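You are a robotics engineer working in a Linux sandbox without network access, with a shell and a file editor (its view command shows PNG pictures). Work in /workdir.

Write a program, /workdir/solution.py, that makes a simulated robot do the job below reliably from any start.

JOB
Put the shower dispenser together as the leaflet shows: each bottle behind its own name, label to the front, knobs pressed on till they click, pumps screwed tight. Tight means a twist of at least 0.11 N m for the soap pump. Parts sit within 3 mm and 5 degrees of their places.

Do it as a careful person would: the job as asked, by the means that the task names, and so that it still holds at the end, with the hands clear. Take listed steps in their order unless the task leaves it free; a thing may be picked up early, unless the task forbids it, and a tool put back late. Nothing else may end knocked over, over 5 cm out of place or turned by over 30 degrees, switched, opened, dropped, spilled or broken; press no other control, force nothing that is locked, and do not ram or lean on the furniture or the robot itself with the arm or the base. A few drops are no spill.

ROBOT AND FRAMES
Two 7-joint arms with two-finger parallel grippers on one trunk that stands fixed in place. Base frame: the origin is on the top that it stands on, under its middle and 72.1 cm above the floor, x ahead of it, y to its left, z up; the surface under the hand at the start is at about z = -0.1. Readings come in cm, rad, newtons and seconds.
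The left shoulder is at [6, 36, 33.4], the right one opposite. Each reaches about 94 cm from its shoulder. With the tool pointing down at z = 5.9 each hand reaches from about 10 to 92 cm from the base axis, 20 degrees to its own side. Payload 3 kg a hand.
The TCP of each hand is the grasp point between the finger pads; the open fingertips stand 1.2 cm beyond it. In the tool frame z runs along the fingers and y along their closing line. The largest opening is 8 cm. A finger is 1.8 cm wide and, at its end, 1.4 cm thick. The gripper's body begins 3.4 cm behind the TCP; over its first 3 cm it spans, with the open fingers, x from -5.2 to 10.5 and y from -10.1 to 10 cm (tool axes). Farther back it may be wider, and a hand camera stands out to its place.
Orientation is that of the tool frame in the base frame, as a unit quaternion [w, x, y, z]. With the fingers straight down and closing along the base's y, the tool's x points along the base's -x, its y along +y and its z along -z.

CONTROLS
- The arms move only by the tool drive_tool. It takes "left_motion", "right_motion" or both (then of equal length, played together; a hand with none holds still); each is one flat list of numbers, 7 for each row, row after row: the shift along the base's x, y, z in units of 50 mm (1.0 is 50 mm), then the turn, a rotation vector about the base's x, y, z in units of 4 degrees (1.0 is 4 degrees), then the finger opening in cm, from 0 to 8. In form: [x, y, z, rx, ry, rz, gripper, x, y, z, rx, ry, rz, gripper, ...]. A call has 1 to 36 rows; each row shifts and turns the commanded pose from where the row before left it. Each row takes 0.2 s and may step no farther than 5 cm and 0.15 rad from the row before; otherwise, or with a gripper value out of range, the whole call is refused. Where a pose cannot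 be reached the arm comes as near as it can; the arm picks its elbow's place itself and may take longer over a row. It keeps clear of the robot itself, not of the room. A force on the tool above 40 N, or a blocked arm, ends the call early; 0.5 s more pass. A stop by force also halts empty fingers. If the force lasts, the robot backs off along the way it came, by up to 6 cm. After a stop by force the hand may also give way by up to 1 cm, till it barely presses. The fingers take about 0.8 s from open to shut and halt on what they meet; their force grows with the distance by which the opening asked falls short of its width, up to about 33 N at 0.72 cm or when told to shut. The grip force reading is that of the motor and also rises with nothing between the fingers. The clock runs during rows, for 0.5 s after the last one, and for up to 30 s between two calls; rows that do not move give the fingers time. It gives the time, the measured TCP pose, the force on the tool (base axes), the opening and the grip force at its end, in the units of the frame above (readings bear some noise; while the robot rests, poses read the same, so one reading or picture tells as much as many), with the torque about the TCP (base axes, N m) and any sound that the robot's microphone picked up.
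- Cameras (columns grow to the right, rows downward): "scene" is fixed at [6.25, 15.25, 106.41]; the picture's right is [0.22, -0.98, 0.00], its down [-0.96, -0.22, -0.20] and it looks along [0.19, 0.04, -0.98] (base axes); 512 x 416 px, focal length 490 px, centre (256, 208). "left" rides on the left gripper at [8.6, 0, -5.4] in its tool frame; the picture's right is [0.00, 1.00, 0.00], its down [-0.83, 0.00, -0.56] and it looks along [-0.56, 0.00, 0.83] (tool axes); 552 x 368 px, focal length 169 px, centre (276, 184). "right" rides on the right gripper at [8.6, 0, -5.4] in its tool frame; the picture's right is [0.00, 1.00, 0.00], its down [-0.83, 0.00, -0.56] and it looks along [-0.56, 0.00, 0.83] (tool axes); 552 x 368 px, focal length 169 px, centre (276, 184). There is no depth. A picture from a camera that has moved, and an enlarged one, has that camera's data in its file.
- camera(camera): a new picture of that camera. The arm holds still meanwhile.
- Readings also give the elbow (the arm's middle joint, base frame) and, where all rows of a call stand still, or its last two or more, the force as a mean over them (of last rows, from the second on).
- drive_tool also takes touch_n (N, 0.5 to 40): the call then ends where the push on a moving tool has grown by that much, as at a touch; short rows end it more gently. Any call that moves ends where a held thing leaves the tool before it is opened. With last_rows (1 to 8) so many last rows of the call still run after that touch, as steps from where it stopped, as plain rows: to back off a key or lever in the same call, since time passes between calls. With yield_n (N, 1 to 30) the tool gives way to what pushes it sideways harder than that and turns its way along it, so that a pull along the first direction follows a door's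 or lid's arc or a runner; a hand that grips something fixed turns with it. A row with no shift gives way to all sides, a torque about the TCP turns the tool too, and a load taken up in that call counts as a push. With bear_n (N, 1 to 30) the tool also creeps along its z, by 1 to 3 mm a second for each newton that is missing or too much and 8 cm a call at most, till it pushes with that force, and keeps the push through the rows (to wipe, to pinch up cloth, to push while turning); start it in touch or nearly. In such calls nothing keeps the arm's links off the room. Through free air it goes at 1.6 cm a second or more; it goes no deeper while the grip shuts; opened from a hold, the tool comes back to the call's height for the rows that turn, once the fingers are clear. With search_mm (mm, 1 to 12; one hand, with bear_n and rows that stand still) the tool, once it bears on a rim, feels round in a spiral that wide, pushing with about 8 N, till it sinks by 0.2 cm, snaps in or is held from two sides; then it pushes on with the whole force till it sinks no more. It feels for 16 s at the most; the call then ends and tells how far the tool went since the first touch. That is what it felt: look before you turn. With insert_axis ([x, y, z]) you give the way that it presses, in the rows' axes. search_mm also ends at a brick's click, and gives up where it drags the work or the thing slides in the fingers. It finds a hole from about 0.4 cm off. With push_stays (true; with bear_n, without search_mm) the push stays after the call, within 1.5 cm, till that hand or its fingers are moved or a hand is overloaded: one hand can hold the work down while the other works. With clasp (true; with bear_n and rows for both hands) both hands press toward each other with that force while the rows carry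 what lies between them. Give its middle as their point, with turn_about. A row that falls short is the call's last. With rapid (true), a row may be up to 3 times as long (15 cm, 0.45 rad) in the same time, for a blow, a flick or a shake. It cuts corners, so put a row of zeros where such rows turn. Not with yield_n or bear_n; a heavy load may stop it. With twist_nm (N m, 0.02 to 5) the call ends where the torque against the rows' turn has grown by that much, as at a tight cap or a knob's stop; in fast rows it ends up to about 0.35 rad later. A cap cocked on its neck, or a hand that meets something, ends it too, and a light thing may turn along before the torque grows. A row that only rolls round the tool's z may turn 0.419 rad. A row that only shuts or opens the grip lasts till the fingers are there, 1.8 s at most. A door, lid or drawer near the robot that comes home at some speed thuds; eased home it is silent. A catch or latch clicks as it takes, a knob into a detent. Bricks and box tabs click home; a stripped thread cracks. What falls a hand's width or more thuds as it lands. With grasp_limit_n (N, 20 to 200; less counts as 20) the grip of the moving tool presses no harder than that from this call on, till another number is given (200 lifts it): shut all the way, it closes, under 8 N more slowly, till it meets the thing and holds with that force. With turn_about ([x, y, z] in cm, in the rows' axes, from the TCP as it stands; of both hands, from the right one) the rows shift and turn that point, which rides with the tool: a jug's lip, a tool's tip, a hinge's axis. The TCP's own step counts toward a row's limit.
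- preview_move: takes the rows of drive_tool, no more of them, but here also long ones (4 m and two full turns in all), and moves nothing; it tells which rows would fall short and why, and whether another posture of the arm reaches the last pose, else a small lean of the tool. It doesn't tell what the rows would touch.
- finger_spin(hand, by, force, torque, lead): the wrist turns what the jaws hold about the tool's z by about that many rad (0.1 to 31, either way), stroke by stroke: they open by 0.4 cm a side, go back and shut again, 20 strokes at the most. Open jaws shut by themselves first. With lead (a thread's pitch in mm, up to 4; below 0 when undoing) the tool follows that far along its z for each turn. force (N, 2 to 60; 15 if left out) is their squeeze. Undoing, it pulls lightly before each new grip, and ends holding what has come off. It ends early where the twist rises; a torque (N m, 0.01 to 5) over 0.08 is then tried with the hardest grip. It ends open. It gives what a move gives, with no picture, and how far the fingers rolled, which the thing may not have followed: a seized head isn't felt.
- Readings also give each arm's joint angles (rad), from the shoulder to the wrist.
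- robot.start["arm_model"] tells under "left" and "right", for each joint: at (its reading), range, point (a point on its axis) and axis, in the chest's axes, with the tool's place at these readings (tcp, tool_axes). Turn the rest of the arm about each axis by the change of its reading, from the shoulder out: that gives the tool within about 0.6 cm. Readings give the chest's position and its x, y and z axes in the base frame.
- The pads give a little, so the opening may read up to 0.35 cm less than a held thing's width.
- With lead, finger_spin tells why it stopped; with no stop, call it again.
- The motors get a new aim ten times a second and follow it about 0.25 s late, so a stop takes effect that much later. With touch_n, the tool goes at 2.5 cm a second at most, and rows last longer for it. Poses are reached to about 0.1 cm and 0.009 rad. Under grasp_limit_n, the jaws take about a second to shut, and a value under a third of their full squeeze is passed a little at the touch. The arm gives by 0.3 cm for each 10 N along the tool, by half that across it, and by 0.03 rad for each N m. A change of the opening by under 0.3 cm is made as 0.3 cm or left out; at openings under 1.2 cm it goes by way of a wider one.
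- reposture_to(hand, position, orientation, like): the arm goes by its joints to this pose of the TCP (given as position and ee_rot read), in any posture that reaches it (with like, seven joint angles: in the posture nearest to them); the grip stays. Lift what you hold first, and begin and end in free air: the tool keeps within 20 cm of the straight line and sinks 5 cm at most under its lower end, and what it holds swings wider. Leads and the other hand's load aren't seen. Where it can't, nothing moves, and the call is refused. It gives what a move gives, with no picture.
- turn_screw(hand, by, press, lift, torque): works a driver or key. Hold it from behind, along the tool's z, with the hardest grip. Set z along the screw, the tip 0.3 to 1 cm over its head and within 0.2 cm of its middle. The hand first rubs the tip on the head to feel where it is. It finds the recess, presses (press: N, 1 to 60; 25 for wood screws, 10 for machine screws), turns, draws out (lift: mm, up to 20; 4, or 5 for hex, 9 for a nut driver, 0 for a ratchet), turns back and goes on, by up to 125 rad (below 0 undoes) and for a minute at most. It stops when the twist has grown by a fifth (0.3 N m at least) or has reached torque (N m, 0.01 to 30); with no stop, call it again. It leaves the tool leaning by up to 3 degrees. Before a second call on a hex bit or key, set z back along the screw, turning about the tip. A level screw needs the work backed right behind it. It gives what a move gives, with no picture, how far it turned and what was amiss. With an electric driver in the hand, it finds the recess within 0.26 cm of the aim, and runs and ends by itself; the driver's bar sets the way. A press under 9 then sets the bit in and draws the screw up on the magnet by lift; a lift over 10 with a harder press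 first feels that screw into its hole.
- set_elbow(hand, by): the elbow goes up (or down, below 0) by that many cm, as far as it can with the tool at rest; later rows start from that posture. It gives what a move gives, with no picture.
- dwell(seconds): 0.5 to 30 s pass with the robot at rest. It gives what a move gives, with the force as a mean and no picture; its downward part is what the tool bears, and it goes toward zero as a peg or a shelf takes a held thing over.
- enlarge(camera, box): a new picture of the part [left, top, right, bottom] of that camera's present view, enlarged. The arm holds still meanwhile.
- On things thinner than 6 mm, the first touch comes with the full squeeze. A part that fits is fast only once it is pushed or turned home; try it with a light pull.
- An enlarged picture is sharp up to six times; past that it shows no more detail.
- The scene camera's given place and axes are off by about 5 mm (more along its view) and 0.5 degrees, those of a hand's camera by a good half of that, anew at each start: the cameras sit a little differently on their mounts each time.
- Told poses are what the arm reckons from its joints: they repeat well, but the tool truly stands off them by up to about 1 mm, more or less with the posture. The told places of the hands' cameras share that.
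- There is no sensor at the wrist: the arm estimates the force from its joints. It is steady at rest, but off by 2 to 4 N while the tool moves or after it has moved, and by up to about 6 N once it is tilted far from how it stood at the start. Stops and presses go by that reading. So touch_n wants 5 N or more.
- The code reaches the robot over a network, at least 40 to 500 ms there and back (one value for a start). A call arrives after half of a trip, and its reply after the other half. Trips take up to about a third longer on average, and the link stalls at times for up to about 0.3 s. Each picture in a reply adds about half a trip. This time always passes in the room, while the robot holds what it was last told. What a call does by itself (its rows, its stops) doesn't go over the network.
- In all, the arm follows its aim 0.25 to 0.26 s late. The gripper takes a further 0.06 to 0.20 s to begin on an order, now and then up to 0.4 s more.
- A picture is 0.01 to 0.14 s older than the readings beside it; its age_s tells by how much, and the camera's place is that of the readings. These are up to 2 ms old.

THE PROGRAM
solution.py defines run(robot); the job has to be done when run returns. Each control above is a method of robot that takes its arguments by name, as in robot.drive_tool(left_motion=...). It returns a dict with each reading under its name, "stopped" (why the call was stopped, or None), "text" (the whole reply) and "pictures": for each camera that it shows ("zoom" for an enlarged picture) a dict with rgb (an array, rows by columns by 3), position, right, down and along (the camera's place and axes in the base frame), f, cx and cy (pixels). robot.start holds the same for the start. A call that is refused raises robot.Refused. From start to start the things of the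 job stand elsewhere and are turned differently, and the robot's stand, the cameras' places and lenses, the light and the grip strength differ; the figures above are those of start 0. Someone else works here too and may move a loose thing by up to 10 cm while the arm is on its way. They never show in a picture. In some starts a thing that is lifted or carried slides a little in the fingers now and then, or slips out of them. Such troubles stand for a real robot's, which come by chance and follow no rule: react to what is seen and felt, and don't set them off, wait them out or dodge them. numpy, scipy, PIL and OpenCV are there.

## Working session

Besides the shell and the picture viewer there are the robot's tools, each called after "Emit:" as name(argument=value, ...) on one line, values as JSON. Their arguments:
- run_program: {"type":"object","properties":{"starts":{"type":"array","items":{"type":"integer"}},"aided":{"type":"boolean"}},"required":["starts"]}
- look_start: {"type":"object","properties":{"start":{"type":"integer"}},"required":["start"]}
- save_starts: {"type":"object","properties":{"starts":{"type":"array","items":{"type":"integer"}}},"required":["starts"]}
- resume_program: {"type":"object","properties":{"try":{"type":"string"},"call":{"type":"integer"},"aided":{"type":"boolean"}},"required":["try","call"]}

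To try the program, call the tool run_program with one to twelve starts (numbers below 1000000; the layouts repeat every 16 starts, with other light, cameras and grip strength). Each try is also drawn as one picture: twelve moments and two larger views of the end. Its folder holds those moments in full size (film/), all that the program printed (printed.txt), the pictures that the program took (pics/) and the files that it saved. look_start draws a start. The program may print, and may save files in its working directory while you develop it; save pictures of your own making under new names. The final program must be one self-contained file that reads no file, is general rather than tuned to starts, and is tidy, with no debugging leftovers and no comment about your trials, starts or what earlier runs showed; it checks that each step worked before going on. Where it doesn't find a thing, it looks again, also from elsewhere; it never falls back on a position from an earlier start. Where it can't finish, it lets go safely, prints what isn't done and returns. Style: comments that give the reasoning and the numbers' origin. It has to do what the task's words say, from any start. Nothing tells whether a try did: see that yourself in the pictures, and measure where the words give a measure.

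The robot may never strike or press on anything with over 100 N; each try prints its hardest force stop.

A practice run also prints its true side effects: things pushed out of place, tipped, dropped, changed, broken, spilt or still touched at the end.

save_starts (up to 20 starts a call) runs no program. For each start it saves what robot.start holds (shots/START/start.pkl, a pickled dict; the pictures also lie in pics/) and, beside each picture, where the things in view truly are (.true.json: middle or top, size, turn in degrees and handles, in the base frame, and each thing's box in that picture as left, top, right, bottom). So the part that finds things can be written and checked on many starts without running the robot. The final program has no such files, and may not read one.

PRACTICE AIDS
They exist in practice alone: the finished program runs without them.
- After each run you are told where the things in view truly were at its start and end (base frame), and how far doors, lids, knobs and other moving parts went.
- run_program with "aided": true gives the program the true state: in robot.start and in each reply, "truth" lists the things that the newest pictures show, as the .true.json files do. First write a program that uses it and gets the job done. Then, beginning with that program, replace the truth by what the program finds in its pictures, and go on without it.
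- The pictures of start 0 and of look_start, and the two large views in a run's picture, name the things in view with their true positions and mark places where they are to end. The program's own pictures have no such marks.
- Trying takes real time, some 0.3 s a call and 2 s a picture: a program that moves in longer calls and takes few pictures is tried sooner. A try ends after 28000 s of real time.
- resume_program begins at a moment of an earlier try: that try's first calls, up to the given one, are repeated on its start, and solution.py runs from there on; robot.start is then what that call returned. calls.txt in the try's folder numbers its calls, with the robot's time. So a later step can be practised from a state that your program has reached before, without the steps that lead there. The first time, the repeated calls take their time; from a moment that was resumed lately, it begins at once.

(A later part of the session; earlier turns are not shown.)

Emit:
run_program(starts=[3008,3009,3010,3011,3012,3013,3014,3015,3016,3017,3018,3019], aided=true)

```text
start 3008: the program ran to its end; ended at 974 s after 592 calls; force stops 0; side effects: none; picture: runs/059_start3008/film.png
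truly, at the start (base frame, cm): dispenser caddy middle [39.4, 28.3, 5.0], turned -102.0 degrees; drip dish middle [16.3, 7.1, -0.2], turned -77.0 degrees; shampoo bottle middle [28.1, 55.7, 5.0], turned -43.0 degrees; conditioner bottle middle [14.3, 57.1, 5.0], turned -129.0 degrees; body wash bottle middle [28.8, 44.9, 5.0], turned -89.0 degrees; locking bar middle [37.1, 56.2, 0.3], turned -84.0 degrees; lock knob middle [23.1, 6.1, 0.0], turned -102.0 degrees; lock knob middle [36.1, -1.5, 0.0], turned -98.0 degrees; soap pump middle [41.9, 6.4, 6.3], turned -84.0 degrees; soap pump middle [42.6, -0.5, 6.3], turned -84.0 degrees; soap pump middle [43.3, -7.5, 6.3], turned -84.0 degrees; leaflet middle [59.0, 33.9, 12.3], turned -85.0 degrees
truly, at the end (base frame, cm): dispenser caddy middle [39.4, 28.3, 5.0], turned -102.0 degrees; drip dish middle [36.7, 28.9, 0.6], turned 78.0 degrees; shampoo bottle middle [43.0, 34.5, 5.8], turned -103.0 degrees; conditioner bottle middle [41.6, 27.9, 5.8], turned -103.0 degrees; body wash bottle middle [40.2, 21.2, 5.8], turned -103.0 degrees; locking bar middle [41.6, 27.9, 9.3], turned -102.0 degrees; lock knob middle [43.8, 38.4, 10.7], turned -20.0 degrees; lock knob middle [39.4, 17.3, 10.7], turned -53.0 degrees; soap pump middle [39.2, 21.4, 7.8], turned -102.0 degrees; soap pump middle [40.6, 28.1, 7.8], turned -102.0 degrees; soap pump middle [42.0, 34.7, 7.8], turned -102.0 degrees; leaflet middle [59.0, 33.9, 12.3], turned -85.0 degrees
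The dispenser is put together.

start 3009: the program ran to its end; ended at 1153 s after 579 calls; force stops 0; side effects: none; picture: runs/059_start3009/film.png
truly, at the start (base frame, cm): dispenser caddy middle [37.7, 24.5, 5.6], turned -68.0 degrees; drip dish middle [22.1, 9.9, 0.4], turned -81.0 degrees; shampoo bottle middle [20.1, 53.1, 5.6], turned -82.0 degrees; conditioner bottle middle [27.5, 64.0, 5.6], turned -132.0 degrees; body wash bottle middle [29.6, 42.9, 5.6], turned -104.0 degrees; locking bar middle [38.9, 53.1, 0.9], turned -91.0 degrees; lock knob middle [34.8, 7.3, 0.6], turned -99.0 degrees; lock knob middle [29.6, 5.3, 0.6], turned -114.0 degrees; soap pump middle [38.3, 3.1, 6.9], turned -91.0 degrees; soap pump middle [38.2, -3.9, 6.9], turned -91.0 degrees; soap pump middle [38.1, -10.9, 6.9], turned -91.0 degrees; leaflet middle [59.4, 28.4, 12.9], turned -89.0 degrees
truly, at the end (base frame, cm): dispenser caddy middle [37.7, 24.5, 5.6], turned -68.0 degrees; drip dish middle [35.1, 23.5, 1.2], turned -68.0 degrees; shampoo bottle middle [37.3, 31.6, 6.4], turned -70.0 degrees; conditioner bottle middle [39.8, 25.3, 6.4], turned -70.0 degrees; body wash bottle middle [42.3, 19.0, 6.4], turned -70.0 degrees; locking bar middle [39.8, 25.3, 9.8], turned 112.0 degrees; lock knob middle [43.8, 15.3, 11.3], turned 40.0 degrees; lock knob middle [35.8, 35.3, 11.3], turned -152.0 degrees; soap pump middle [41.4, 18.6, 8.4], turned -69.0 degrees; soap pump middle [38.9, 24.9, 8.4], turned -69.0 degrees; soap pump middle [36.4, 31.3, 8.4], turned -68.0 degrees; leaflet middle [59.4, 28.4, 12.9], turned -89.0 degrees
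The dispenser is put together.

start 3010: the program ran to its end; ended at 975 s after 599 calls; force stops 0; side effects: none; picture: runs/059_start3010/film.png
truly, at the start (base frame, cm): dispenser caddy middle [40.7, -19.9, 5.8], turned -82.0 degrees; drip dish middle [29.3, -40.5, 0.5], turned -75.0 degrees; shampoo bottle middle [23.4, 5.8, 5.7], turned -66.0 degrees; conditioner bottle middle [26.1, 17.1, 5.7], turned -66.0 degrees; body wash bottle middle [15.9, -12.8, 5.7], turned -105.0 degrees; locking bar middle [39.6, 8.2, 1.1], turned -84.0 degrees; lock knob middle [38.3, -38.4, 0.8], turned -95.0 degrees; lock knob middle [39.3, -51.8, 0.8], turned -117.0 degrees; soap pump middle [44.9, -41.6, 7.0], turned -84.0 degrees; soap pump middle [45.7, -48.5, 7.0], turned -84.0 degrees; soap pump middle [46.4, -55.5, 7.0], turned -84.0 degrees; leaflet middle [59.2, -25.0, 13.0], turned -84.0 degrees
truly, at the end (base frame, cm): dispenser caddy middle [40.7, -19.9, 5.8], turned -82.0 degrees; drip dish middle [37.9, -20.4, 1.3], turned 98.0 degrees; shampoo bottle middle [41.9, -12.8, 6.5], turned -83.0 degrees; conditioner bottle middle [42.9, -19.6, 6.5], turned -83.0 degrees; body wash bottle middle [43.9, -26.3, 6.5], turned -83.0 degrees; locking bar middle [42.9, -19.6, 10.0], turned -82.0 degrees; lock knob middle [44.5, -30.2, 11.4], turned -127.0 degrees; lock knob middle [41.3, -8.9, 11.4], turned 91.0 degrees; soap pump middle [41.9, -19.7, 8.5], turned -82.0 degrees; soap pump middle [42.9, -26.4, 8.5], turned -82.0 degrees; soap pump middle [40.9, -13.0, 8.5], turned -82.0 degrees; leaflet middle [59.2, -25.0, 13.0], turned -84.0 degrees
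The dispenser is put together.

start 3011: the program ran to its end; ended at 916 s after 550 calls; force stops 0; side effects: none; picture: runs/059_start3011/film.png
truly, at the start (base frame, cm): dispenser caddy middle [39.1, -25.3, 6.0], turned -94.0 degrees; drip dish middle [23.6, -50.3, 0.7], turned -57.0 degrees; shampoo bottle middle [16.3, -5.7, 5.9], turned -69.0 degrees; conditioner bottle middle [30.5, 14.1, 5.9], turned -106.0 degrees; body wash bottle middle [29.0, -2.4, 5.9], turned -113.0 degrees; locking bar middle [41.3, 6.2, 1.3], turned -87.0 degrees; lock knob middle [33.4, -46.5, 1.0], turned -102.0 degrees; lock knob middle [34.2, -55.7, 1.0], turned -62.0 degrees; soap pump middle [42.8, -44.4, 7.2], turned -89.0 degrees; soap pump middle [42.9, -51.4, 7.2], turned -89.0 degrees; soap pump middle [43.1, -58.4, 7.2], turned -89.0 degrees; leaflet middle [63.2, -15.7, 13.2], turned -80.0 degrees
truly, at the end (base frame, cm): dispenser caddy middle [39.1, -25.3, 6.0], turned -94.0 degrees; drip dish middle [36.3, -25.1, 1.5], turned 86.0 degrees; shampoo bottle middle [41.8, -18.7, 6.7], turned -95.0 degrees; conditioner bottle middle [41.4, -25.5, 6.7], turned -95.0 degrees; body wash bottle middle [40.9, -32.3, 6.7], turned -95.0 degrees; locking bar middle [41.3, -25.5, 10.2], turned -94.0 degrees; lock knob middle [42.1, -14.7, 11.6], turned -43.0 degrees; lock knob middle [40.6, -36.3, 11.6], turned -8.0 degrees; soap pump middle [40.8, -18.6, 8.7], turned -94.0 degrees; soap pump middle [40.4, -25.4, 8.7], turned -94.0 degrees; soap pump middle [39.9, -32.2, 8.7], turned -94.0 degrees; leaflet middle [63.2, -15.7, 13.2], turned -80.0 degrees
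The dispenser is put together.

start 3012: the program ran to its end; ended at 1154 s after 587 calls; force stops 0; side effects: none; picture: runs/059_start3012/film.png
truly, at the start (base frame, cm): dispenser caddy middle [39.7, -20.9, 5.1], turned -63.0 degrees; drip dish middle [21.3, -45.5, -0.1], turned -73.0 degrees; shampoo bottle middle [31.1, 10.2, 5.1], turned -77.0 degrees; conditioner bottle middle [19.7, 11.1, 5.1], turned -118.0 degrees; body wash bottle middle [22.7, -3.3, 5.1], turned -79.0 degrees; locking bar middle [44.3, 10.0, 0.4], turned -96.0 degrees; lock knob middle [23.1, -30.2, 0.1], turned -125.0 degrees; lock knob middle [29.9, -47.1, 0.1], turned -107.0 degrees; soap pump middle [39.5, -40.5, 6.4], turned -95.0 degrees; soap pump middle [38.8, -47.5, 6.4], turned -95.0 degrees; soap pump middle [38.2, -54.5, 6.4], turned -95.0 degrees; leaflet middle [63.5, -32.3, 12.4], turned -95.0 degrees
truly, at the end (base frame, cm): dispenser caddy middle [39.7, -20.9, 5.1], turned -63.0 degrees; drip dish middle [37.2, -22.1, 0.7], turned 116.0 degrees; shampoo bottle middle [38.7, -13.8, 5.9], turned -65.0 degrees; conditioner bottle middle [41.7, -19.9, 5.9], turned -65.0 degrees; body wash bottle middle [44.8, -25.9, 5.9], turned -65.0 degrees; locking bar middle [41.7, -19.9, 9.3], turned -64.0 degrees; lock knob middle [36.9, -10.2, 10.8], turned -101.0 degrees; lock knob middle [46.6, -29.5, 10.8], turned 164.0 degrees; soap pump middle [40.8, -20.3, 7.9], turned -64.0 degrees; soap pump middle [37.8, -14.2, 7.9], turned -63.0 degrees; soap pump middle [43.9, -26.4, 7.9], turned -64.0 degrees; leaflet middle [63.5, -32.3, 12.4], turned -95.0 degrees
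The dispenser is put together.

start 3013: the program ran to its end; ended at 2731 s after 1636 calls; force stops 0; side effects: none; picture: runs/059_start3013/film.png
truly, at the start (base frame, cm): dispenser caddy middle [29.7, -21.5, 5.4], turned -74.0 degrees; drip dish middle [20.1, -53.7, 0.2], turned -96.0 degrees; shampoo bottle middle [14.5, -3.4, 5.4], turned -66.0 degrees; conditioner bottle middle [20.9, 10.4, 5.4], turned -86.0 degrees; body wash bottle middle [15.5, -12.6, 5.4], turned -84.0 degrees; locking bar middle [37.3, 5.4, 0.7], turned -93.0 degrees; lock knob middle [31.0, -39.0, 0.4], turned -97.0 degrees; soap pump middle [34.7, -44.5, 6.7], turned -93.0 degrees; soap pump middle [34.3, -51.5, 6.7], turned -93.0 degrees; soap pump middle [34.0, -58.5, 6.7], turned -93.0 degrees; leaflet middle [52.8, -14.6, 12.7], turned -92.0 degrees
truly, at the end (base frame, cm): dispenser caddy middle [29.7, -21.5, 5.4], turned -74.0 degrees; drip dish middle [27.0, -22.2, 1.0], turned 106.0 degrees; shampoo bottle middle [30.0, -14.3, 6.2], turned -75.0 degrees; conditioner bottle middle [31.9, -20.9, 6.2], turned -75.0 degrees; body wash bottle middle [33.8, -27.4, 6.2], turned -75.0 degrees; locking bar middle [31.8, -20.9, 9.6], turned 106.0 degrees; lock knob middle [28.8, -10.5, 11.1], turned 103.0 degrees; lock knob middle [34.9, -31.2, 11.1], turned -72.0 degrees; soap pump middle [29.0, -14.6, 8.2], turned -74.0 degrees; soap pump middle [30.9, -21.1, 8.2], turned -75.0 degrees; soap pump middle [32.8, -27.7, 8.2], turned -75.0 degrees; leaflet middle [52.8, -14.6, 12.7], turned -92.0 degrees
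shampoo bottle: the shampoo bottle slipped out of the fingers
shampoo bottle: the fingers met something on their way round the shampoo bottle
body wash bottle: the body wash bottle is not where it was
body wash bottle: the body wash bottle is not where it was
body wash bottle: the body wash bottle is not where it was
body wash bottle: the body wash bottle is not where it was
body wash bottle: the body wash bottle is not where it was
body wash bottle: the body wash bottle is not where it was
body wash bottle: the body wash bottle is not where it was
body wash bottle: the body wash bottle is not where it was
body wash bottle: the body wash bottle slipped out of the fingers
The dispenser is put together.

start 3014: the program ran to its end; ended at 960 s after 581 calls; force stops 0; side effects: none; picture: runs/059_start3014/film.png
truly, at the start (base frame, cm): dispenser caddy middle [36.9, -14.2, 5.6], turned -105.0 degrees; drip dish middle [24.1, -42.4, 0.3], turned -68.0 degrees; shampoo bottle middle [17.1, 12.4, 5.5], turned -72.0 degrees; conditioner bottle middle [31.4, 14.9, 5.5], turned -136.0 degrees; body wash bottle middle [19.5, 1.8, 5.5], turned -119.0 degrees; locking bar middle [39.6, 14.7, 0.9], turned -90.0 degrees; lock knob middle [34.0, -33.8, 0.6], turned -70.0 degrees; lock knob middle [33.2, -40.7, 0.6], turned -122.0 degrees; soap pump middle [39.9, -35.3, 6.8], turned -90.0 degrees; soap pump middle [39.9, -42.3, 6.8], turned -90.0 degrees; soap pump middle [40.0, -49.3, 6.8], turned -90.0 degrees; leaflet middle [60.9, -15.6, 12.8], turned -81.0 degrees
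truly, at the end (base frame, cm): dispenser caddy middle [36.9, -14.3, 5.6], turned -105.0 degrees; drip dish middle [34.1, -13.6, 1.1], turned 75.0 degrees; shampoo bottle middle [40.8, -8.2, 6.3], turned -106.0 degrees; conditioner bottle middle [39.0, -14.8, 6.3], turned -106.0 degrees; body wash bottle middle [37.3, -21.4, 6.3], turned -106.0 degrees; locking bar middle [39.0, -14.8, 9.8], turned -105.0 degrees; lock knob middle [36.3, -25.3, 11.2], turned -92.0 degrees; lock knob middle [41.8, -4.4, 11.2], turned -136.0 degrees; soap pump middle [36.4, -21.2, 8.3], turned -104.0 degrees; soap pump middle [39.8, -8.0, 8.3], turned -104.0 degrees; soap pump middle [38.1, -14.6, 8.3], turned -104.0 degrees; leaflet middle [60.9, -15.6, 12.8], turned -81.0 degrees
The dispenser is put together.

start 3015: the program ran to its end; ended at 1287 s after 752 calls; force stops 0; side effects: none; picture: runs/059_start3015/film.png
truly, at the start (base frame, cm): dispenser caddy middle [33.5, -24.8, 5.8], turned -98.0 degrees; drip dish middle [17.9, -46.3, 0.6], turned -94.0 degrees; shampoo bottle middle [18.1, 6.4, 5.8], turned -72.0 degrees; conditioner bottle middle [14.1, 15.3, 5.8], turned -76.0 degrees; body wash bottle middle [13.9, -10.7, 5.8], turned -60.0 degrees; locking bar middle [36.3, 6.3, 1.1], turned -92.0 degrees; lock knob middle [28.1, -43.2, 0.8], turned -92.0 degrees; lock knob middle [24.5, -52.4, 0.8], turned -115.0 degrees; soap pump middle [34.6, -43.7, 7.1], turned -92.0 degrees; soap pump middle [34.4, -50.7, 7.1], turned -92.0 degrees; soap pump middle [34.2, -57.7, 7.1], turned -92.0 degrees; leaflet middle [58.3, -19.9, 13.1], turned -97.0 degrees
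truly, at the end (base frame, cm): dispenser caddy middle [33.5, -24.8, 5.8], turned -98.0 degrees; drip dish middle [30.8, -24.3, 1.4], turned 82.0 degrees; shampoo bottle middle [36.7, -18.3, 6.6], turned -99.0 degrees; conditioner bottle middle [35.7, -25.1, 6.6], turned -100.0 degrees; body wash bottle middle [34.8, -31.8, 6.6], turned -100.0 degrees; locking bar middle [35.8, -25.1, 10.0], turned -98.0 degrees; lock knob middle [34.2, -35.8, 11.5], turned 111.0 degrees; lock knob middle [37.3, -14.4, 11.5], turned -37.0 degrees; soap pump middle [35.7, -18.2, 8.6], turned -97.0 degrees; soap pump middle [34.8, -24.9, 8.6], turned -99.0 degrees; soap pump middle [33.8, -31.7, 8.6], turned -99.0 degrees; leaflet middle [58.3, -19.9, 13.1], turned -97.0 degrees
drip dish: the drip dish slipped out of the fingers
drip dish: the drip dish slipped out of the fingers
The dispenser is put together.

start 3016: the program ran to its end; ended at 1093 s after 678 calls; force stops 0; side effects: none; picture: runs/059_start3016/film.png
truly, at the start (base frame, cm): dispenser caddy middle [40.2, -17.0, 5.3], turned -62.0 degrees; drip dish middle [25.0, -39.6, 0.0], turned -99.0 degrees; shampoo bottle middle [14.1, 10.0, 5.2], turned -45.0 degrees; conditioner bottle middle [28.1, 12.0, 5.2], turned -112.0 degrees; body wash bottle middle [20.8, -5.3, 5.2], turned -48.0 degrees; locking bar middle [37.4, 12.0, 0.6], turned -86.0 degrees; lock knob middle [33.9, -34.9, 0.3], turned -89.0 degrees; lock knob middle [32.4, -46.9, 0.3], turned -60.0 degrees; soap pump middle [40.9, -37.9, 6.5], turned -86.0 degrees; soap pump middle [41.4, -44.9, 6.5], turned -86.0 degrees; soap pump middle [41.8, -51.9, 6.5], turned -86.0 degrees; leaflet middle [61.7, -17.3, 12.5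], turned -86.0 degrees
truly, at the end (base frame, cm): dispenser caddy middle [40.2, -17.0, 5.3], turned -62.0 degrees; drip dish middle [37.7, -18.2, 0.8], turned 118.0 degrees; shampoo bottle middle [39.0, -9.9, 6.0], turned -64.0 degrees; conditioner bottle middle [42.2, -15.9, 6.0], turned -64.0 degrees; body wash bottle middle [45.4, -21.9, 6.0], turned -64.0 degrees; locking bar middle [42.2, -15.9, 9.5], turned -62.0 degrees; lock knob middle [37.2, -6.4, 10.9], turned -93.0 degrees; lock knob middle [47.3, -25.4, 10.9], turned 89.0 degrees; soap pump middle [41.3, -16.4, 8.0], turned -62.0 degrees; soap pump middle [44.5, -22.4, 8.0], turned -62.0 degrees; soap pump middle [38.1, -10.3, 8.0], turned -63.0 degrees; leaflet middle [61.7, -17.3, 12.5], turned -86.0 degrees
drip dish: the drip dish is not where it was
The dispenser is put together.

start 3017: the program ran to its end; ended at 1216 s after 664 calls; force stops 0; side effects: none; picture: runs/059_start3017/film.png
truly, at the start (base frame, cm): dispenser caddy middle [26.9, -14.1, 5.3], turned -53.0 degrees; drip dish middle [33.3, -41.6, 0.1], turned -73.0 degrees; shampoo bottle middle [6.1, 9.6, 5.3], turned -8.0 degrees; conditioner bottle middle [-3.8, 19.7, 5.3], turned -77.0 degrees; body wash bottle middle [5.6, -10.2, 5.3], turned -34.0 degrees; locking bar middle [12.8, 15.5, 0.6], turned -42.0 degrees; lock knob middle [42.9, -26.8, 0.3], turned -42.0 degrees; lock knob middle [43.8, -34.7, 0.3], turned -44.0 degrees; soap pump middle [46.3, -21.3, 6.6], turned -47.0 degrees; soap pump middle [51.0, -26.5, 6.6], turned -47.0 degrees; soap pump middle [55.8, -31.6, 6.6], turned -47.0 degrees; leaflet middle [44.0, 5.2, 12.6], turned -50.0 degrees
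truly, at the end (base frame, cm): dispenser caddy middle [26.9, -14.1, 5.3], turned -53.0 degrees; drip dish middle [24.7, -15.9, 0.9], turned 127.0 degrees; shampoo bottle middle [24.6, -7.3, 6.1], turned -54.0 degrees; conditioner bottle middle [28.7, -12.7, 6.1], turned -54.0 degrees; body wash bottle middle [32.8, -18.1, 6.1], turned -54.0 degrees; locking bar middle [28.6, -12.7, 9.5], turned -53.0 degrees; lock knob middle [35.2, -21.3, 11.0], turned 23.0 degrees; lock knob middle [22.1, -4.1, 11.0], turned -7.0 degrees; soap pump middle [32.0, -18.7, 8.1], turned -53.0 degrees; soap pump middle [27.9, -13.3, 8.1], turned -53.0 degrees; soap pump middle [23.8, -7.9, 8.1], turned -53.0 degrees; leaflet middle [44.0, 5.2, 12.6], turned -50.0 degrees
The dispenser is put together.

start 3018: the program ran to its end; ended at 1131 s after 618 calls; force stops 0; side effects: none; picture: runs/059_start3018/film.png
truly, at the start (base frame, cm): dispenser caddy middle [39.2, -21.3, 5.5], turned -67.0 degrees; drip dish middle [17.7, -44.0, 0.2], turned -101.0 degrees; shampoo bottle middle [19.3, 9.8, 5.4], turned -54.0 degrees; conditioner bottle middle [34.0, 10.7, 5.4], turned -116.0 degrees; body wash bottle middle [22.4, -10.3, 5.4], turned -109.0 degrees; locking bar middle [42.4, 10.1, 0.8], turned -95.0 degrees; lock knob middle [32.0, -37.0, 0.5], turned -69.0 degrees; lock knob middle [28.5, -45.1, 0.5], turned -115.0 degrees; soap pump middle [37.3, -40.4, 6.7], turned -96.0 degrees; soap pump middle [36.6, -47.3, 6.7], turned -96.0 degrees; soap pump middle [35.9, -54.3, 6.7], turned -96.0 degrees; leaflet middle [61.9, -19.2, 12.7], turned -96.0 degrees
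truly, at the end (base frame, cm): dispenser caddy middle [39.2, -21.3, 5.5], turned -67.0 degrees; drip dish middle [36.6, -22.5, 1.0], turned -67.0 degrees; shampoo bottle middle [38.5, -14.2, 6.2], turned -68.0 degrees; conditioner bottle middle [41.2, -20.4, 6.2], turned -68.0 degrees; body wash bottle middle [44.0, -26.6, 6.2], turned -68.0 degrees; locking bar middle [41.2, -20.5, 9.7], turned -67.0 degrees; lock knob middle [37.0, -10.5, 11.1], turned -77.0 degrees; lock knob middle [45.6, -30.3, 11.1], turned -177.0 degrees; soap pump middle [37.6, -14.6, 8.2], turned -67.0 degrees; soap pump middle [40.3, -20.8, 8.2], turned -67.0 degrees; soap pump middle [43.0, -27.0, 8.2], turned -66.0 degrees; leaflet middle [61.9, -19.2, 12.7], turned -96.0 degrees
The dispenser is put together.

start 3019: the program ran to its end; ended at 1158 s after 595 calls; force stops 0; side effects: none; picture: runs/059_start3019/film.png
truly, at the start (base frame, cm): dispenser caddy middle [35.6, -16.7, 5.6], turned -96.0 degrees; drip dish middle [18.8, -31.8, 0.3], turned -110.0 degrees; shampoo bottle middle [20.5, -1.0, 5.5], turned -90.0 degrees; conditioner bottle middle [34.8, 9.1, 5.5], turned -86.0 degrees; body wash bottle middle [28.0, 1.5, 5.5], turned -79.0 degrees; locking bar middle [43.1, 9.4, 0.9], turned -93.0 degrees; lock knob middle [28.3, -39.8, 0.6], turned -87.0 degrees; lock knob middle [26.5, -48.6, 0.6], turned -60.0 degrees; soap pump middle [40.8, -40.6, 6.8], turned -93.0 degrees; soap pump middle [40.4, -47.6, 6.8], turned -93.0 degrees; soap pump middle [40.1, -54.6, 6.8], turned -93.0 degrees; leaflet middle [56.0, -23.5, 12.8], turned -93.0 degrees
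truly, at the end (base frame, cm): dispenser caddy middle [35.6, -16.7, 5.6], turned -96.0 degrees; drip dish middle [32.8, -16.4, 1.1], turned 84.0 degrees; shampoo bottle middle [38.5, -10.2, 6.3], turned -98.0 degrees; conditioner bottle middle [37.8, -17.0, 6.3], turned -98.0 degrees; body wash bottle middle [37.1, -23.7, 6.3], turned -98.0 degrees; locking bar middle [37.8, -17.0, 9.8], turned -96.0 degrees; lock knob middle [36.6, -27.7, 11.2], turned -88.0 degrees; soap pump middle [37.6, -10.1, 8.3], turned -97.0 degrees; soap pump middle [36.8, -16.9, 8.3], turned -96.0 degrees; soap pump middle [36.1, -23.6, 8.3], turned -95.0 degrees; leaflet middle [56.0, -23.5, 12.8], turned -93.0 degrees
drip dish: the drip dish has slid in the fingers, so its way is planned anew
The dispenser is put together.
```

```bash
cd /workdir && ls && ls runs | tail -15 && cat runs/059_start3013/printed.txt | head -80 && ls runs/059_start3013 | head -100
```

```text
__pycache__
dev
pics
runs
shots
solution.py
src
start0
tmp
058_start2013
058_start2014
058_start2015
059_start3008
059_start3009
059_start3010
059_start3011
059_start3012
059_start3013
059_start3014
059_start3015
059_start3016
059_start3017
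059_start3018
059_start3019
shampoo bottle: the shampoo bottle slipped out of the fingers
shampoo bottle: the fingers met something on their way round the shampoo bottle
body wash bottle: the body wash bottle is not where it was
body wash bottle: the body wash bottle is not where it was
body wash bottle: the body wash bottle is not where it was
body wash bottle: the body wash bottle is not where it was
body wash bottle: the body wash bottle is not where it was
body wash bottle: the body wash bottle is not where it was
body wash bottle: the body wash bottle is not where it was
body wash bottle: the body wash bottle is not where it was
body wash bottle: the body wash bottle slipped out of the fingers
The dispenser is put together.
cal.pkl
calls.txt
ck_0.pkl
ck_1.pkl
ck_2.pkl
ck_3.pkl
ck_4.pkl
ck_5.pkl
ck_6.pkl
ck_7.pkl
ck_8.pkl
ck_9.pkl
ck_t1057.pkl
ck_t1167.pkl
ck_t171.pkl
ck_t239.pkl
ck_t420.pkl
ck_t510.pkl
ck_t601.pkl
ck_t692.pkl
ck_t782.pkl
ck_t873.pkl
ck_t965.pkl
ck_x1087.pkl
ck_x1202.pkl
ck_x209.pkl
ck_x286.pkl
ck_x452.pkl
ck_x542.pkl
ck_x633.pkl
ck_x724.pkl
ck_x814.pkl
ck_x905.pkl
ck_x997.pkl
ex_1087.pkl
ex_1202.pkl
ex_209.pkl
ex_286.pkl
ex_452.pkl
ex_542.pkl
ex_633.pkl
ex_724.pkl
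ex_814.pkl
ex_905.pkl
ex_997.pkl
film
film.png
log.txt
pics
printed.txt
solution.py
survey.pkl
trace.txt
v001_pick.jpg
v002_grip.jpg
v003_grip.jpg
v004_pick.jpg
v005_grip.jpg
v006_caddy.jpg
v007_grip.jpg
v008_caddy.jpg
v009_seat.jpg
v010_pick.jpg
v011_pick.jpg
v012_pick.jpg
v013_pick.jpg
v014_exam.jpg
v015_exam.jpg
v016_exam.jpg
v017_pick.jpg
v018_exam.jpg
v019_exam.jpg
v020_exam.jpg
v021_pick.jpg
v022_grip.jpg
v023_grip.jpg
v024_pick.jpg
v025_pick.jpg
v026_grip.jpg
v027_caddy.jpg
v028_grip.jpg
v029_caddy.jpg
v030_seat.jpg
v031_pick.jpg
v032_pick.jpg
v033_grip.jpg
v034_caddy.jpg
v035_grip.jpg
v036_caddy.jpg
v037_seat.jpg
v038_pick.jpg
v039_exam.jpg
v040_exam.jpg
v041_exam.jpg
v042_pick.jpg
v043_pick.jpg
v044_pick.jpg
v045_pick.jpg
v046_pick.jpg
v047_pick.jpg
```

```bash
cd /workdir && cat src/75_*.py
```

```text
# ---------------------------------------------------------------------------
# Keeping track of where things are
# ---------------------------------------------------------------------------

def patch(half_wide, y, low, high):
    """Sample points on an upright face."""
    return np.array([(x, y, z) for x in np.linspace(-half_wide, half_wide, 9) for z in np.linspace(low, high, 5)])


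class Survey:
    """Finds the kit on the table, and keeps the things' poses up to date."""

    FOUND = 0.3         # a search score that only the thing itself reaches
    CLEAR = 0.45        # ... and that it reaches only in its true pose
    SEEN = 0.5          # a rightly placed shape finds over 0.6 of its edges, a misplaced one under 0.4

    def __init__(self, kit, eyes):
        self.kit, self.eyes, self.body, self.room = kit, eyes, eyes.body, eyes.room
        self.first = [eyes.view(picture, camera) for camera, picture in eyes.robot.start["pictures"].items()]
        self.room.table, self.room.width = find_table(self.first)

    def begin(self):
        """Find the table, calibrate the cameras, and find all things. What stands tall comes first."""
        kit, room, eyes = self.kit, self.room, self.eyes
        views = self.overview()
        for hand in HANDS:
            eyes.find_fingers(hand, [view for view in self.first + views if view.camera == hand])
        room.table, room.width = find_table([view for view in self.first + views if view.camera != "scene"])
        views += [view for view in self.first if view.camera == "scene"]
        dump('survey.pkl', [raw(v) for v in views]) #DEV
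        self.find((kit.leaflet, kit.caddy), views)
        self.locate(kit.leaflet, kit.caddy)
        room.cruise = BOTTLE_HIGH
        views += self.calibrate()
        for part in kit.parts:
            part.lose()
        self.find((*kit.bottles, kit.bar, kit.dish, *kit.pumps), views)
        self.locate(*kit.bottles, kit.bar, kit.dish, *kit.pumps)
        self.find_rack(views)
        self.find(kit.knobs, views)
        self.locate(*kit.knobs)
        more = itertools.accumulate([view] for view in self.side_views(kit.caddy, kit.caddy.corners()))
        if not kit.bottles[0].seats and not any(self.read_names(views) for views in more):
            raise Trouble("the names on the caddy could not be read")
        room.bar_rest = kit.bar.pose
        for t in kit.things: print(t.name, P(t.pose), getattr(t, 'facing', '')) #DEV

    def overview(self):
        """Pictures nearly straight down, from over four spots of the table."""
        room, eyes, views = self.room, self.eyes, []
        for hand, across in (("left", 30), ("right", -4), ("right", -32), ("left", 10)):
            yaws = heading(room.table) + rad([-50, -25, 0, 25, 50])
            if eyes.stand_over(hand, apply(room.table, (-46, across, 0)), (44, 50), yaws, (0.3, 0.5), (0, 0.15)):
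                views.append(eyes.wide(hand))
        return views

    def hands_for(self, spot):
        """An empty hand first, then the one with the spot nearer to the middle of its reach."""
        body = self.body
        return sorted(HANDS, key=lambda hand: (body.load[hand] is not None,
                                               abs(np.linalg.norm((spot - body.arms[hand].shoulder)[:2]) - 48)))

    def looks(self, thing):
        """Fresh pictures: of where the thing last was, then of the nearest places that none has shown well yet."""
        eyes, room = self.eyes, self.room
        spots = room.spots(2.5, 3.0) + UP
        spots = spots[Blocks(room.placed() + self.body.fixed).gap(spots[:, None], 0.0) > 0.9]
        last = apply(room.table, (-46, 0, 0)) if thing.last_pose is None else apply(thing.last_pose, thing.shape.middle)
        odds = np.exp(-np.linalg.norm((spots - last)[:, :2], axis=1) / 12)
        nearness = np.exp(-np.sum((spots[:, None, :2] - spots[:, :2]) ** 2, 2) / 50)
        spot, yaws = np.r_[last[:2], room.level + 1], heading(room.table) + rad(np.arange(-120, 121, 30))
        for count in range(14):
            around = spot + box(-0.8, 0.8, -0.8, 0.8, 0, 0.5)

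            def suits(eye):
                return count == 0 or room.share_in_sight(eye, around, thing) > 0.7

            for behind, hand in itertools.product(((0, 0.2), (0.4, 0.7)), self.hands_for(spot)):
                if eyes.stand_over(hand, spot, (28, 34, 42), yaws, (0.2, 0.45), behind, suits):
                    view = eyes.wide(hand)
                    yield [view, eyes.close(hand, spot[None], 12.0), eyes.wide("scene")]
                    hidden = cv2.dilate(eyes.hidden(view, thing).astype(np.uint8), np.ones((7, 7), np.uint8))
                    shown = view.shows(spots) & (sample(hidden, view.project(spots)) == 0)
                    ranges = np.linalg.norm(spots[shown] - view.pose[:3, 3], axis=1)
                    odds[shown] *= np.interp(ranges, (35, 60), (0.03, 1))   # from 45 cm a knob is only 7 pixels wide
                    break
            odds *= 1 - np.exp(-np.sum((spots - spot) ** 2, 1) / 50)
            spot = spots[np.argmax(odds * (nearness @ odds))]

    def locate(self, *things):
        """Go looking for those of the things whose place isn't known. That may show that others have moved too."""
        for reviewing in (True, False):
            for thing in things:
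                if thing.pose is None:
                    self.seek(thing, reviewing)

    def seek(self, thing, reviewing):
        examined = []
        for count, views in enumerate(self.looks(thing)):
            for moved in self.review(views[0]) if reviewing else ():
                self.find([moved], views, self.CLEAR)
            if thing in self.kit.parts:
                score, guess = self.eyes.search(thing, views, thing.rests)
                print('seek', thing.name, round(score, 2), P(guess)) #DEV
                # On top of something it isn't found as a thing on the table, so its last place is examined too.
                guesses = [guess] * bool(score > 0.8 * self.FOUND) + [thing.last_pose] * (count == 0)
                for guess in guesses:
                    if thing.pose is None and guess is not None and all(apart(guess, other) > 3 for other in examined):
                        examined.append(guess)
                        self.examine(thing, guess)
            else:
                self.find([thing], views)
            if thing.pose is not None:
                return
        raise Trouble(f"the {thing.name} is nowhere to be seen")

    def examine(self, part, guess):
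        """Find out from three sides how a part lies that was dropped, pushed or moved."""
        around = np.vstack([apply(guess, part.shape.corners)] * 2)
        around[len(around) // 2:, 2] = self.room.level
        views = list(itertools.islice(self.side_views(part, around, 3.0), 3))
        dump(f'ex_{self.eyes.robot.n}.pkl', (self.kit.parts.index(part), guess, [raw(v) for v in views])); checkpoint(self.eyes, f'x{self.eyes.robot.n}') #DEV
        known = self.kit.caddy.pose is not None
        if len(views) > 1 and not (known and self.find_in_seat(part, views)):
            self.find_anyhow(part, guess, views)
        seat = self.kit.seat_under(part) if known and part.pose is not None else None
        # A dish that has dropped in may rest with one end on the lip. Pictures hardly tell, so it is laid in anew.
        if seat is not None and (part.shape is not DISH or part.doubts):
            self.kit.put(part, seat)
            part.done = part.shape not in (KNOB, PUMP)
            part.clicked = part.shape is KNOB and self.body.catches > sum(knob.clicked for knob in self.kit.knobs)

    def find_in_seat(self, part, views):
        """Colours tell little in a seat, but edges do: a full one shows over 0.75 of them, an empty one under 0.6."""
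        for _, seat in distinct(part, [(0, self.kit.caddy.pose @ seat) for seat in self.kit.free_seats(part)], 3):
            pose, support = self.eyes.measure(part, seat, views, (0.1, 0.1, 0.1, 0, 0, 0), (0.2, 0), slack=0.03)
            print('   in seat?', part.name, round(support, 2), P(pose)) #DEV
            if support > 0.68 and all(view.shows(apply(pose, part.shape.points)).mean() > 0.4 for view in views):
                part.askew, part.fallen = True, False
                self.note(part, pose, views)
                return True
        return False

    def find_anyhow(self, part, guess, views):
        """Look for a part that may lie any way near the guess."""
        eyes = self.eyes
        score, pose = eyes.search_freely(part, views, guess)
        print('examined', part.name, round(score, 2), P(pose)) #DEV
        for v in views: show(v, [(part.shape, pose)], 'exam') #DEV
        if score < self.CLEAR:
            return
        if part.shape is DISH and not self.ribs_agree(pose, views):
            pose = eyes.measure_freely(part, pose @ DISH.turned_over, views)[0]
            print('   turned over', P(pose)) #DEV
        pose = shift(z=max(0, self.room.level - apply(pose, part.shape.corners)[:, 2].min())) @ pose
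        usual = shift(*pose[:2, 3], self.room.level) @ spin(z=heading(pose)) @ part.rests[0]
        usual, support = eyes.measure(part, usual, views, reaches=(0.6, 0.3, 0.1, 0), slack=0.03)
        part.fallen = tilt(pose) > part.STEEPEST
        # It most likely stands as usual, so any other pose has to fit better than that.
        part.askew = part.fallen or eyes.measure_freely(part, pose, views)[1] > support + 0.04
        self.note(part, pose if part.askew else usual, views)

    @staticmethod
    def ribs_agree(pose, views):
        """Whether the dish's ribs show on the side that this pose takes for its top. Its outline hardly tells."""
        along, votes = np.linspace(-7, 7, 141), 0.0
        for view in views:
            line = sample(view.smooth(0.8).mean(2), view.project(apply(pose, np.outer(along, (1, 0, 0)) + DISH.middle)))
            line -= ndimage.gaussian_filter1d(line, 8)
            ripple = abs(np.mean(line * np.exp(2j * np.pi * along / RIB_PITCH)))    # 0.03 to 0.11 where they show
            votes += (ripple - 0.015) * unit(view.pose[:3, 3] - pose[:3, 3]) @ pose[:3, 2]
            print('   ripple', round(ripple, 3)) #DEV
        return votes > 0

    def review(self, view):
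        """Check the loose things that this picture shows well. Returns those that are no longer there."""
        held = [load[0] for load in self.body.load.values() if load]
        gone = []
        for part in self.kit.parts:
            if part.pose is not None and part.seat is None and part not in held:
                score, share = likeness(view, part, part.pose, self.eyes.hidden(view, part))
                sight = view.pose[:3, 3] - part.middle
                if share > 0.7 and np.linalg.norm(sight) < min(40, 2.2 * sight[2]):
                    if score < 0.35: print('   review', part.name, round(score, 2), round(share, 2)) #DEV
                    if score < 0.25:
                        gone.append(part)
        for part in gone:
            part.lose()
        return gone

    def find(self, things, views, enough=FOUND):
        """Look for things that stand in their usual way."""
        for thing in things:
            score, pose = self.eyes.search(self.kit.dispenser() if thing.shape is CADDY else thing, views)
            print('find', thing.name, round(score, 2), P(pose)) #DEV
            if score > enough:
                self.note(thing, pose, views)
                thing.askew = thing.fallen = False
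            else:
                thing.lose()

    def confirm(self, part, view, roughly=False):
        """Measure the part anew, and raise Trouble unless it is about where it was taken to be."""
        planned, middle = part.pose, part.middle
        if roughly:
            score, share = likeness(view, part, planned, self.eyes.hidden(view, part))
            if share < 0.6 or score > 0.55 or part.askew:
                return
        if not part.askew:
            self.find([part], [view])
        if part.askew or part.pose is None:
            # Against other things its colour may not tell, but its edges still do.
            spread = (0.3, 0.3, 0.02, 0.02, 0.02, 0.1)
            pose, support = self.eyes.measure(part, planned, [view], spread, (0.5, 0.2, 0), frame(middle))
            print('   confirm', P(pose), round(support, 2)) #DEV
            part.pose = pose if support > self.SEEN else None
        show(view, [(part.shape, planned if part.pose is None else part.pose)], 'pick') #DEV
        if part.pose is None or not part.has_stayed(planned, part.pose):
            part.last_pose = planned
            part.lose()
            raise Trouble(f"the {part.name} is not where it was")
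        if roughly:
            part.pose = part.aligned(planned, part.pose)

    def note(self, thing, pose, views):
        """Take a newly found pose. Of those that look alike, keep the one nearest to the old."""
        stayed = thing.pose is not None and thing.has_stayed(thing.pose, pose)
        thing.pose = pose = thing.aligned(pose, thing.pose) if stayed else pose
        if thing.shape is CADDY:
            self.kit.move_caddy(pose)
        if thing.shape is BOTTLE:
            thing.clues *= stayed
            self.read_label(thing, views)

    def find_rack(self, views):
        """The rack is as brown as the table, so it is found from the pumps that stand in it."""
        kit = self.kit
        spots = np.array([pump.pose[:2, 3] for pump in kit.pumps])
        along = np.linalg.svd(spots - spots.mean(0))[2][0]
        guess = shift(*spots.mean(0), self.room.level) @ spin(z=np.arctan2(along[1], along[0]))
        kit.rack.pose = self.eyes.measure(kit.rack, guess, views, (0.3, 0.3, 0, 0, 0, 0.03), (0.4, 0))[0]
        for pump in kit.pumps:
            pump.bearers = [kit.rack]

    def calibrate(self):
        """Both hand cameras see their own fingers, and the caddy from its front left and front right."""
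        eyes, caddy, fingers, views, around = self.eyes, self.kit.caddy, [], [], []
        before = {hand: eyes.mount_error[hand].copy() for hand in HANDS}
        for hand in HANDS:
            front = heading(caddy.pose) + np.pi / 2
            for yaws, behind in (((-75, -55, -35), (0.1, 0.4, 0.7)), ((10, 30, 50), (0.6, 0.8))):
                if eyes.stand_over(hand, caddy.middle, (23, 27), front + rad(yaws), (-0.2, 0, 0.25), behind) \
                        or eyes.stand_over(hand, caddy.middle, (25, 32), front + 2 * rad(yaws)):
                    views.append(eyes.close(hand, caddy.corners(), 1.5))
                fingers += eyes.finger_views(hand)
            around.append(eyes.wide(hand))
        dump('cal.pkl', [[raw(v) for v in vs] for vs in (fingers, views, around)]) #DEV
        support = eyes.calibrate(fingers, caddy, views) if views else 0
        print('cal', support, {h: np.round(e * [1, 1, 1, 57, 57, 57], 2) for h, e in eyes.mount_error.items()}, P(caddy.pose)) #DEV
        if support < self.SEEN:
            for hand in HANDS:
                eyes.mount_error[hand][:] = before[hand]
            caddy.lose()
            raise Trouble("the pictures of the caddy do not agree")
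        self.room.level = caddy.pose[2, 3]
        self.read_names(views)
        return around

    def face_colour(self, thing, pose, points, colour, views):
        """How much a face that looks along -y has this colour, and how many pixels show it."""
        total = pixels = 0.0
        spots = apply(pose, points)
        for view in views:
            sight = view.pose[:3, 3] - spots.mean(0)
            slant = -unit(sight) @ pose[:3, 1]
            shown = view.shows(spots, self.room.placed([thing]))
            shown &= sample(view.robot.astype(np.uint8), view.project(spots)) == 0
            if slant > 0.2 and shown.mean() > 0.5 and view.camera != "scene":
                area = np.ptp(points, axis=0)[[0, 2]].prod() * slant * shown.mean() * view.f ** 2 / (sight @ sight)
                total += area * sample(view.colours.hues[colour], view.project(spots[shown])).mean()
                pixels += area
        return total / max(pixels, 1e-6), pixels

    def read_names(self, views):
        """Each name plate has the colour of its bottle."""
        caddy, bottles = self.kit.caddy, self.kit.bottles
        shares = np.array([[self.face_colour(caddy, caddy.pose @ shift(x), patch(2.7, -0.8, 2.9, 3.7), bottle.colour,
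                                             views)[0] for x in (-PITCH, 0, PITCH)] for bottle in bottles])
        print('names', shares.round(2).tolist()) #DEV
        order = max(itertools.permutations(range(3)), key=lambda slots: shares[range(3), slots].sum())
        if np.sort(shares[range(3), order])[1] > 0.25:
            for bottle, slot in zip(bottles, order):
                bottle.seats = [shift((slot - 1) * PITCH, ROW_Y, FLOOR)]
        return bool(bottles[0].seats)

    def read_label(self, bottle, views):
        """Turn the bottle's pose so that -y is the side most likely to have the label."""
        sides = [bottle.pose @ spin(z=k * np.pi / 2) for k in range(4)]
        bare, pixels = np.array([self.face_colour(bottle, side, patch(1.5, -2.62, 5.3, 7.2), bottle.colour, views)
                                 for side in sides]).T
        # A few pixels can mislead; some hundreds settle it.
        clues = (1 - 2 * bare) * np.minimum(pixels / 400, 1)
        clues = np.where(np.abs(clues) > 0.8 * np.abs(bottle.clues), clues, bottle.clues)
        print('   label', bottle.name, bare, pixels.round(), clues) #DEV
        front = int(np.argmax(clues + (0.1, 0, 0, 0)))
        bottle.pose, bottle.clues = sides[front], np.roll(clues, -front)

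    def side_views(self, thing, points, spare=2.0):
        """Oblique pictures of these points, going round from the robot's side; if it is cramped, from farther off."""
        middle, used = (points.min(0) + points.max(0)) / 2, []

        def suits(eye):
            return all(np.linalg.norm(eye - earlier) > 0.4 * eye[2] for earlier in used) \
                and self.room.share_in_sight(eye, points[::1 + len(points) // 40], thing) > least

        near, far = ((23, 30), (0.45, 0.7)), ((28, 36, 46), (0.1, 0.3, 0.55, 0.9))
        for (heights, behind), least in ((near, 0.7), (far, 0.7), (far, 0.3)):
            for side in (0, 90, -90, 180, 45, -45):
                yaws = heading(self.room.table) + rad(side + np.array([0, 25, -25]))
                for hand in self.hands_for(middle):
                    if self.eyes.stand_over(hand, middle, heights, yaws, (-0.2, 0.1), behind, suits):
                        self.body.set_opening(hand, 8)
                        view = self.eyes.close(hand, points, spare)
                        used.append(view.pose[:3, 3])
                        yield view
                        break

    def find_label(self, bottle):
        """Go round the bottle until its front is known. In a corner that may fail; it is then moved into the open."""
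        for view in () if bottle.facing else self.side_views(bottle, bottle.corners()):
            self.confirm(bottle, view)
            if bottle.facing:
                break

    def measure_caddy(self, hand, good_view=False):
        """A partial view tells the caddy's heading badly, so it keeps the old one unless it has plainly been moved."""
        caddy, eyes = self.kit.caddy, self.eyes
        views, riders = [eyes.close(hand, caddy.corners(), 1.0)], self.kit.seated()
        pose, support = eyes.measure(caddy, caddy.pose, views, (0.5, 0.5, 0.03, 0, 0, 0.05 if good_view else 0.001),
                                     (0.4, 0.15, 0), riders=riders)
        moved, better = eyes.measure(caddy, caddy.pose, views, (2, 2, 0.03, 0, 0, 0.2), (1.8, 0.9, 0.4, 0),
                                     riders=riders)
        print('   caddy', P(inverse(caddy.pose) @ pose), round(support, 2), P(inverse(caddy.pose) @ moved), round(better, 2)) #DEV
        if max(support, better) < self.SEEN:
            self.kit.lose_caddy()
            raise Trouble("the caddy is not where it was")
        self.kit.move_caddy(moved if better > support + 0.06 else pose)
        show(views[0], [(t.shape, t.pose) for t in [caddy, *self.kit.seated()]], 'caddy', self.room) #DEV

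    def view_seated(self, part):
        """A close picture of a part in the caddy: best from the front, but a pump from the side, for its nozzle."""
        front = heading(self.kit.caddy.pose) + np.pi / 2
        best = ((55, 70, 85), (0.1, 0.3)) if part.shape is PUMP else ((5, 20, 40), (0.45, 0.65))
        signs = (-1) ** part.doubts if part.doubts else (1, -1)
        for sides, behind in (best, ((30, 50, 70, 100), (0, 0.25, 0.5))):
            for hand in sorted(HANDS, key=lambda hand: apart(self.body.tool(hand), part.pose)):
                if self.eyes.stand_over(hand, part.middle, (25, 30), front + rad(np.outer(signs, sides).ravel()),
                                        (-0.1, 0.2), behind):
                    self.body.set_opening(hand, 8)
                    self.measure_caddy(hand, good_view=True)
                    return self.eyes.close(hand, part.corners()[part.corners()[:, 2] > part.pose[2, 3] - 1], 1.5)
        raise NoWay(f"no hand can get a view of the {part.name}")

    def nozzle_lag(self, pump, view):
        """How far a seated pump has stayed behind the turn that the fingers gave it."""
        body = [(Shape(PUMP.solids[:3]), pump.pose)]
        hidden = view.robot | covered(view, body + [(PUMP, other.pose) for other in self.kit.pumps
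                                                    if other.seat is not None and other is not pump])
        nozzle = Thing("nozzle", NOZZLE, "dark", [])
        sighting = Sighting(view, NOZZLE, lambda x: inverse(view.pose) @ pump.pose @ spin(z=x[0]), body)
        # The nozzle meets a finger at 47 degrees, so it cannot lag much more than that.
        angles = rad(np.arange(-16, 65, 2))
        scores = [sighting.support([angle]) + np.prod(likeness(view, nozzle, pump.pose @ spin(z=angle), hidden))
                  for angle in angles]
        print('   nozzle', np.round(scores, 1)[::2]) #DEV
        return fit([sighting], [1.0], (0.2, 0), angles[[np.argmax(scores)]])[0]

    def is_in_seat(self, part, view):
        """Whether the picture shows the part where it should be, within the 3 mm and 5 degrees allowed.

        One picture tells height and lean badly, so a pose that differs in those has to fit clearly better."""
        yaw = 0.1 if part.period else 0
        pose, support = self.eyes.measure(part, part.pose, [view], (0.3, 0.3, 0.02, 0, 0, yaw), (0.3, 0.1, 0))
        raised, better = self.eyes.measure(part, part.pose, [view], (0.5, 0.5, 0.5, 0.05, 0.05, yaw), (0.8, 0.3, 0))
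        print('   seat', part.name, P(inverse(part.pose) @ pose), round(support, 2), P(inverse(part.pose) @ raised), round(better, 2)) #DEV
        if better > support + 0.13:
            pose, support = raised, better
        show(view, [(part.shape, pose)], 'seat') #DEV
        if part.shape is BOTTLE:
            self.read_label(part, [view])
        return support > 0.35 and apart(pose, part.pose) < 0.3 and angle_between(pose, part.pose) < rad(5)
```

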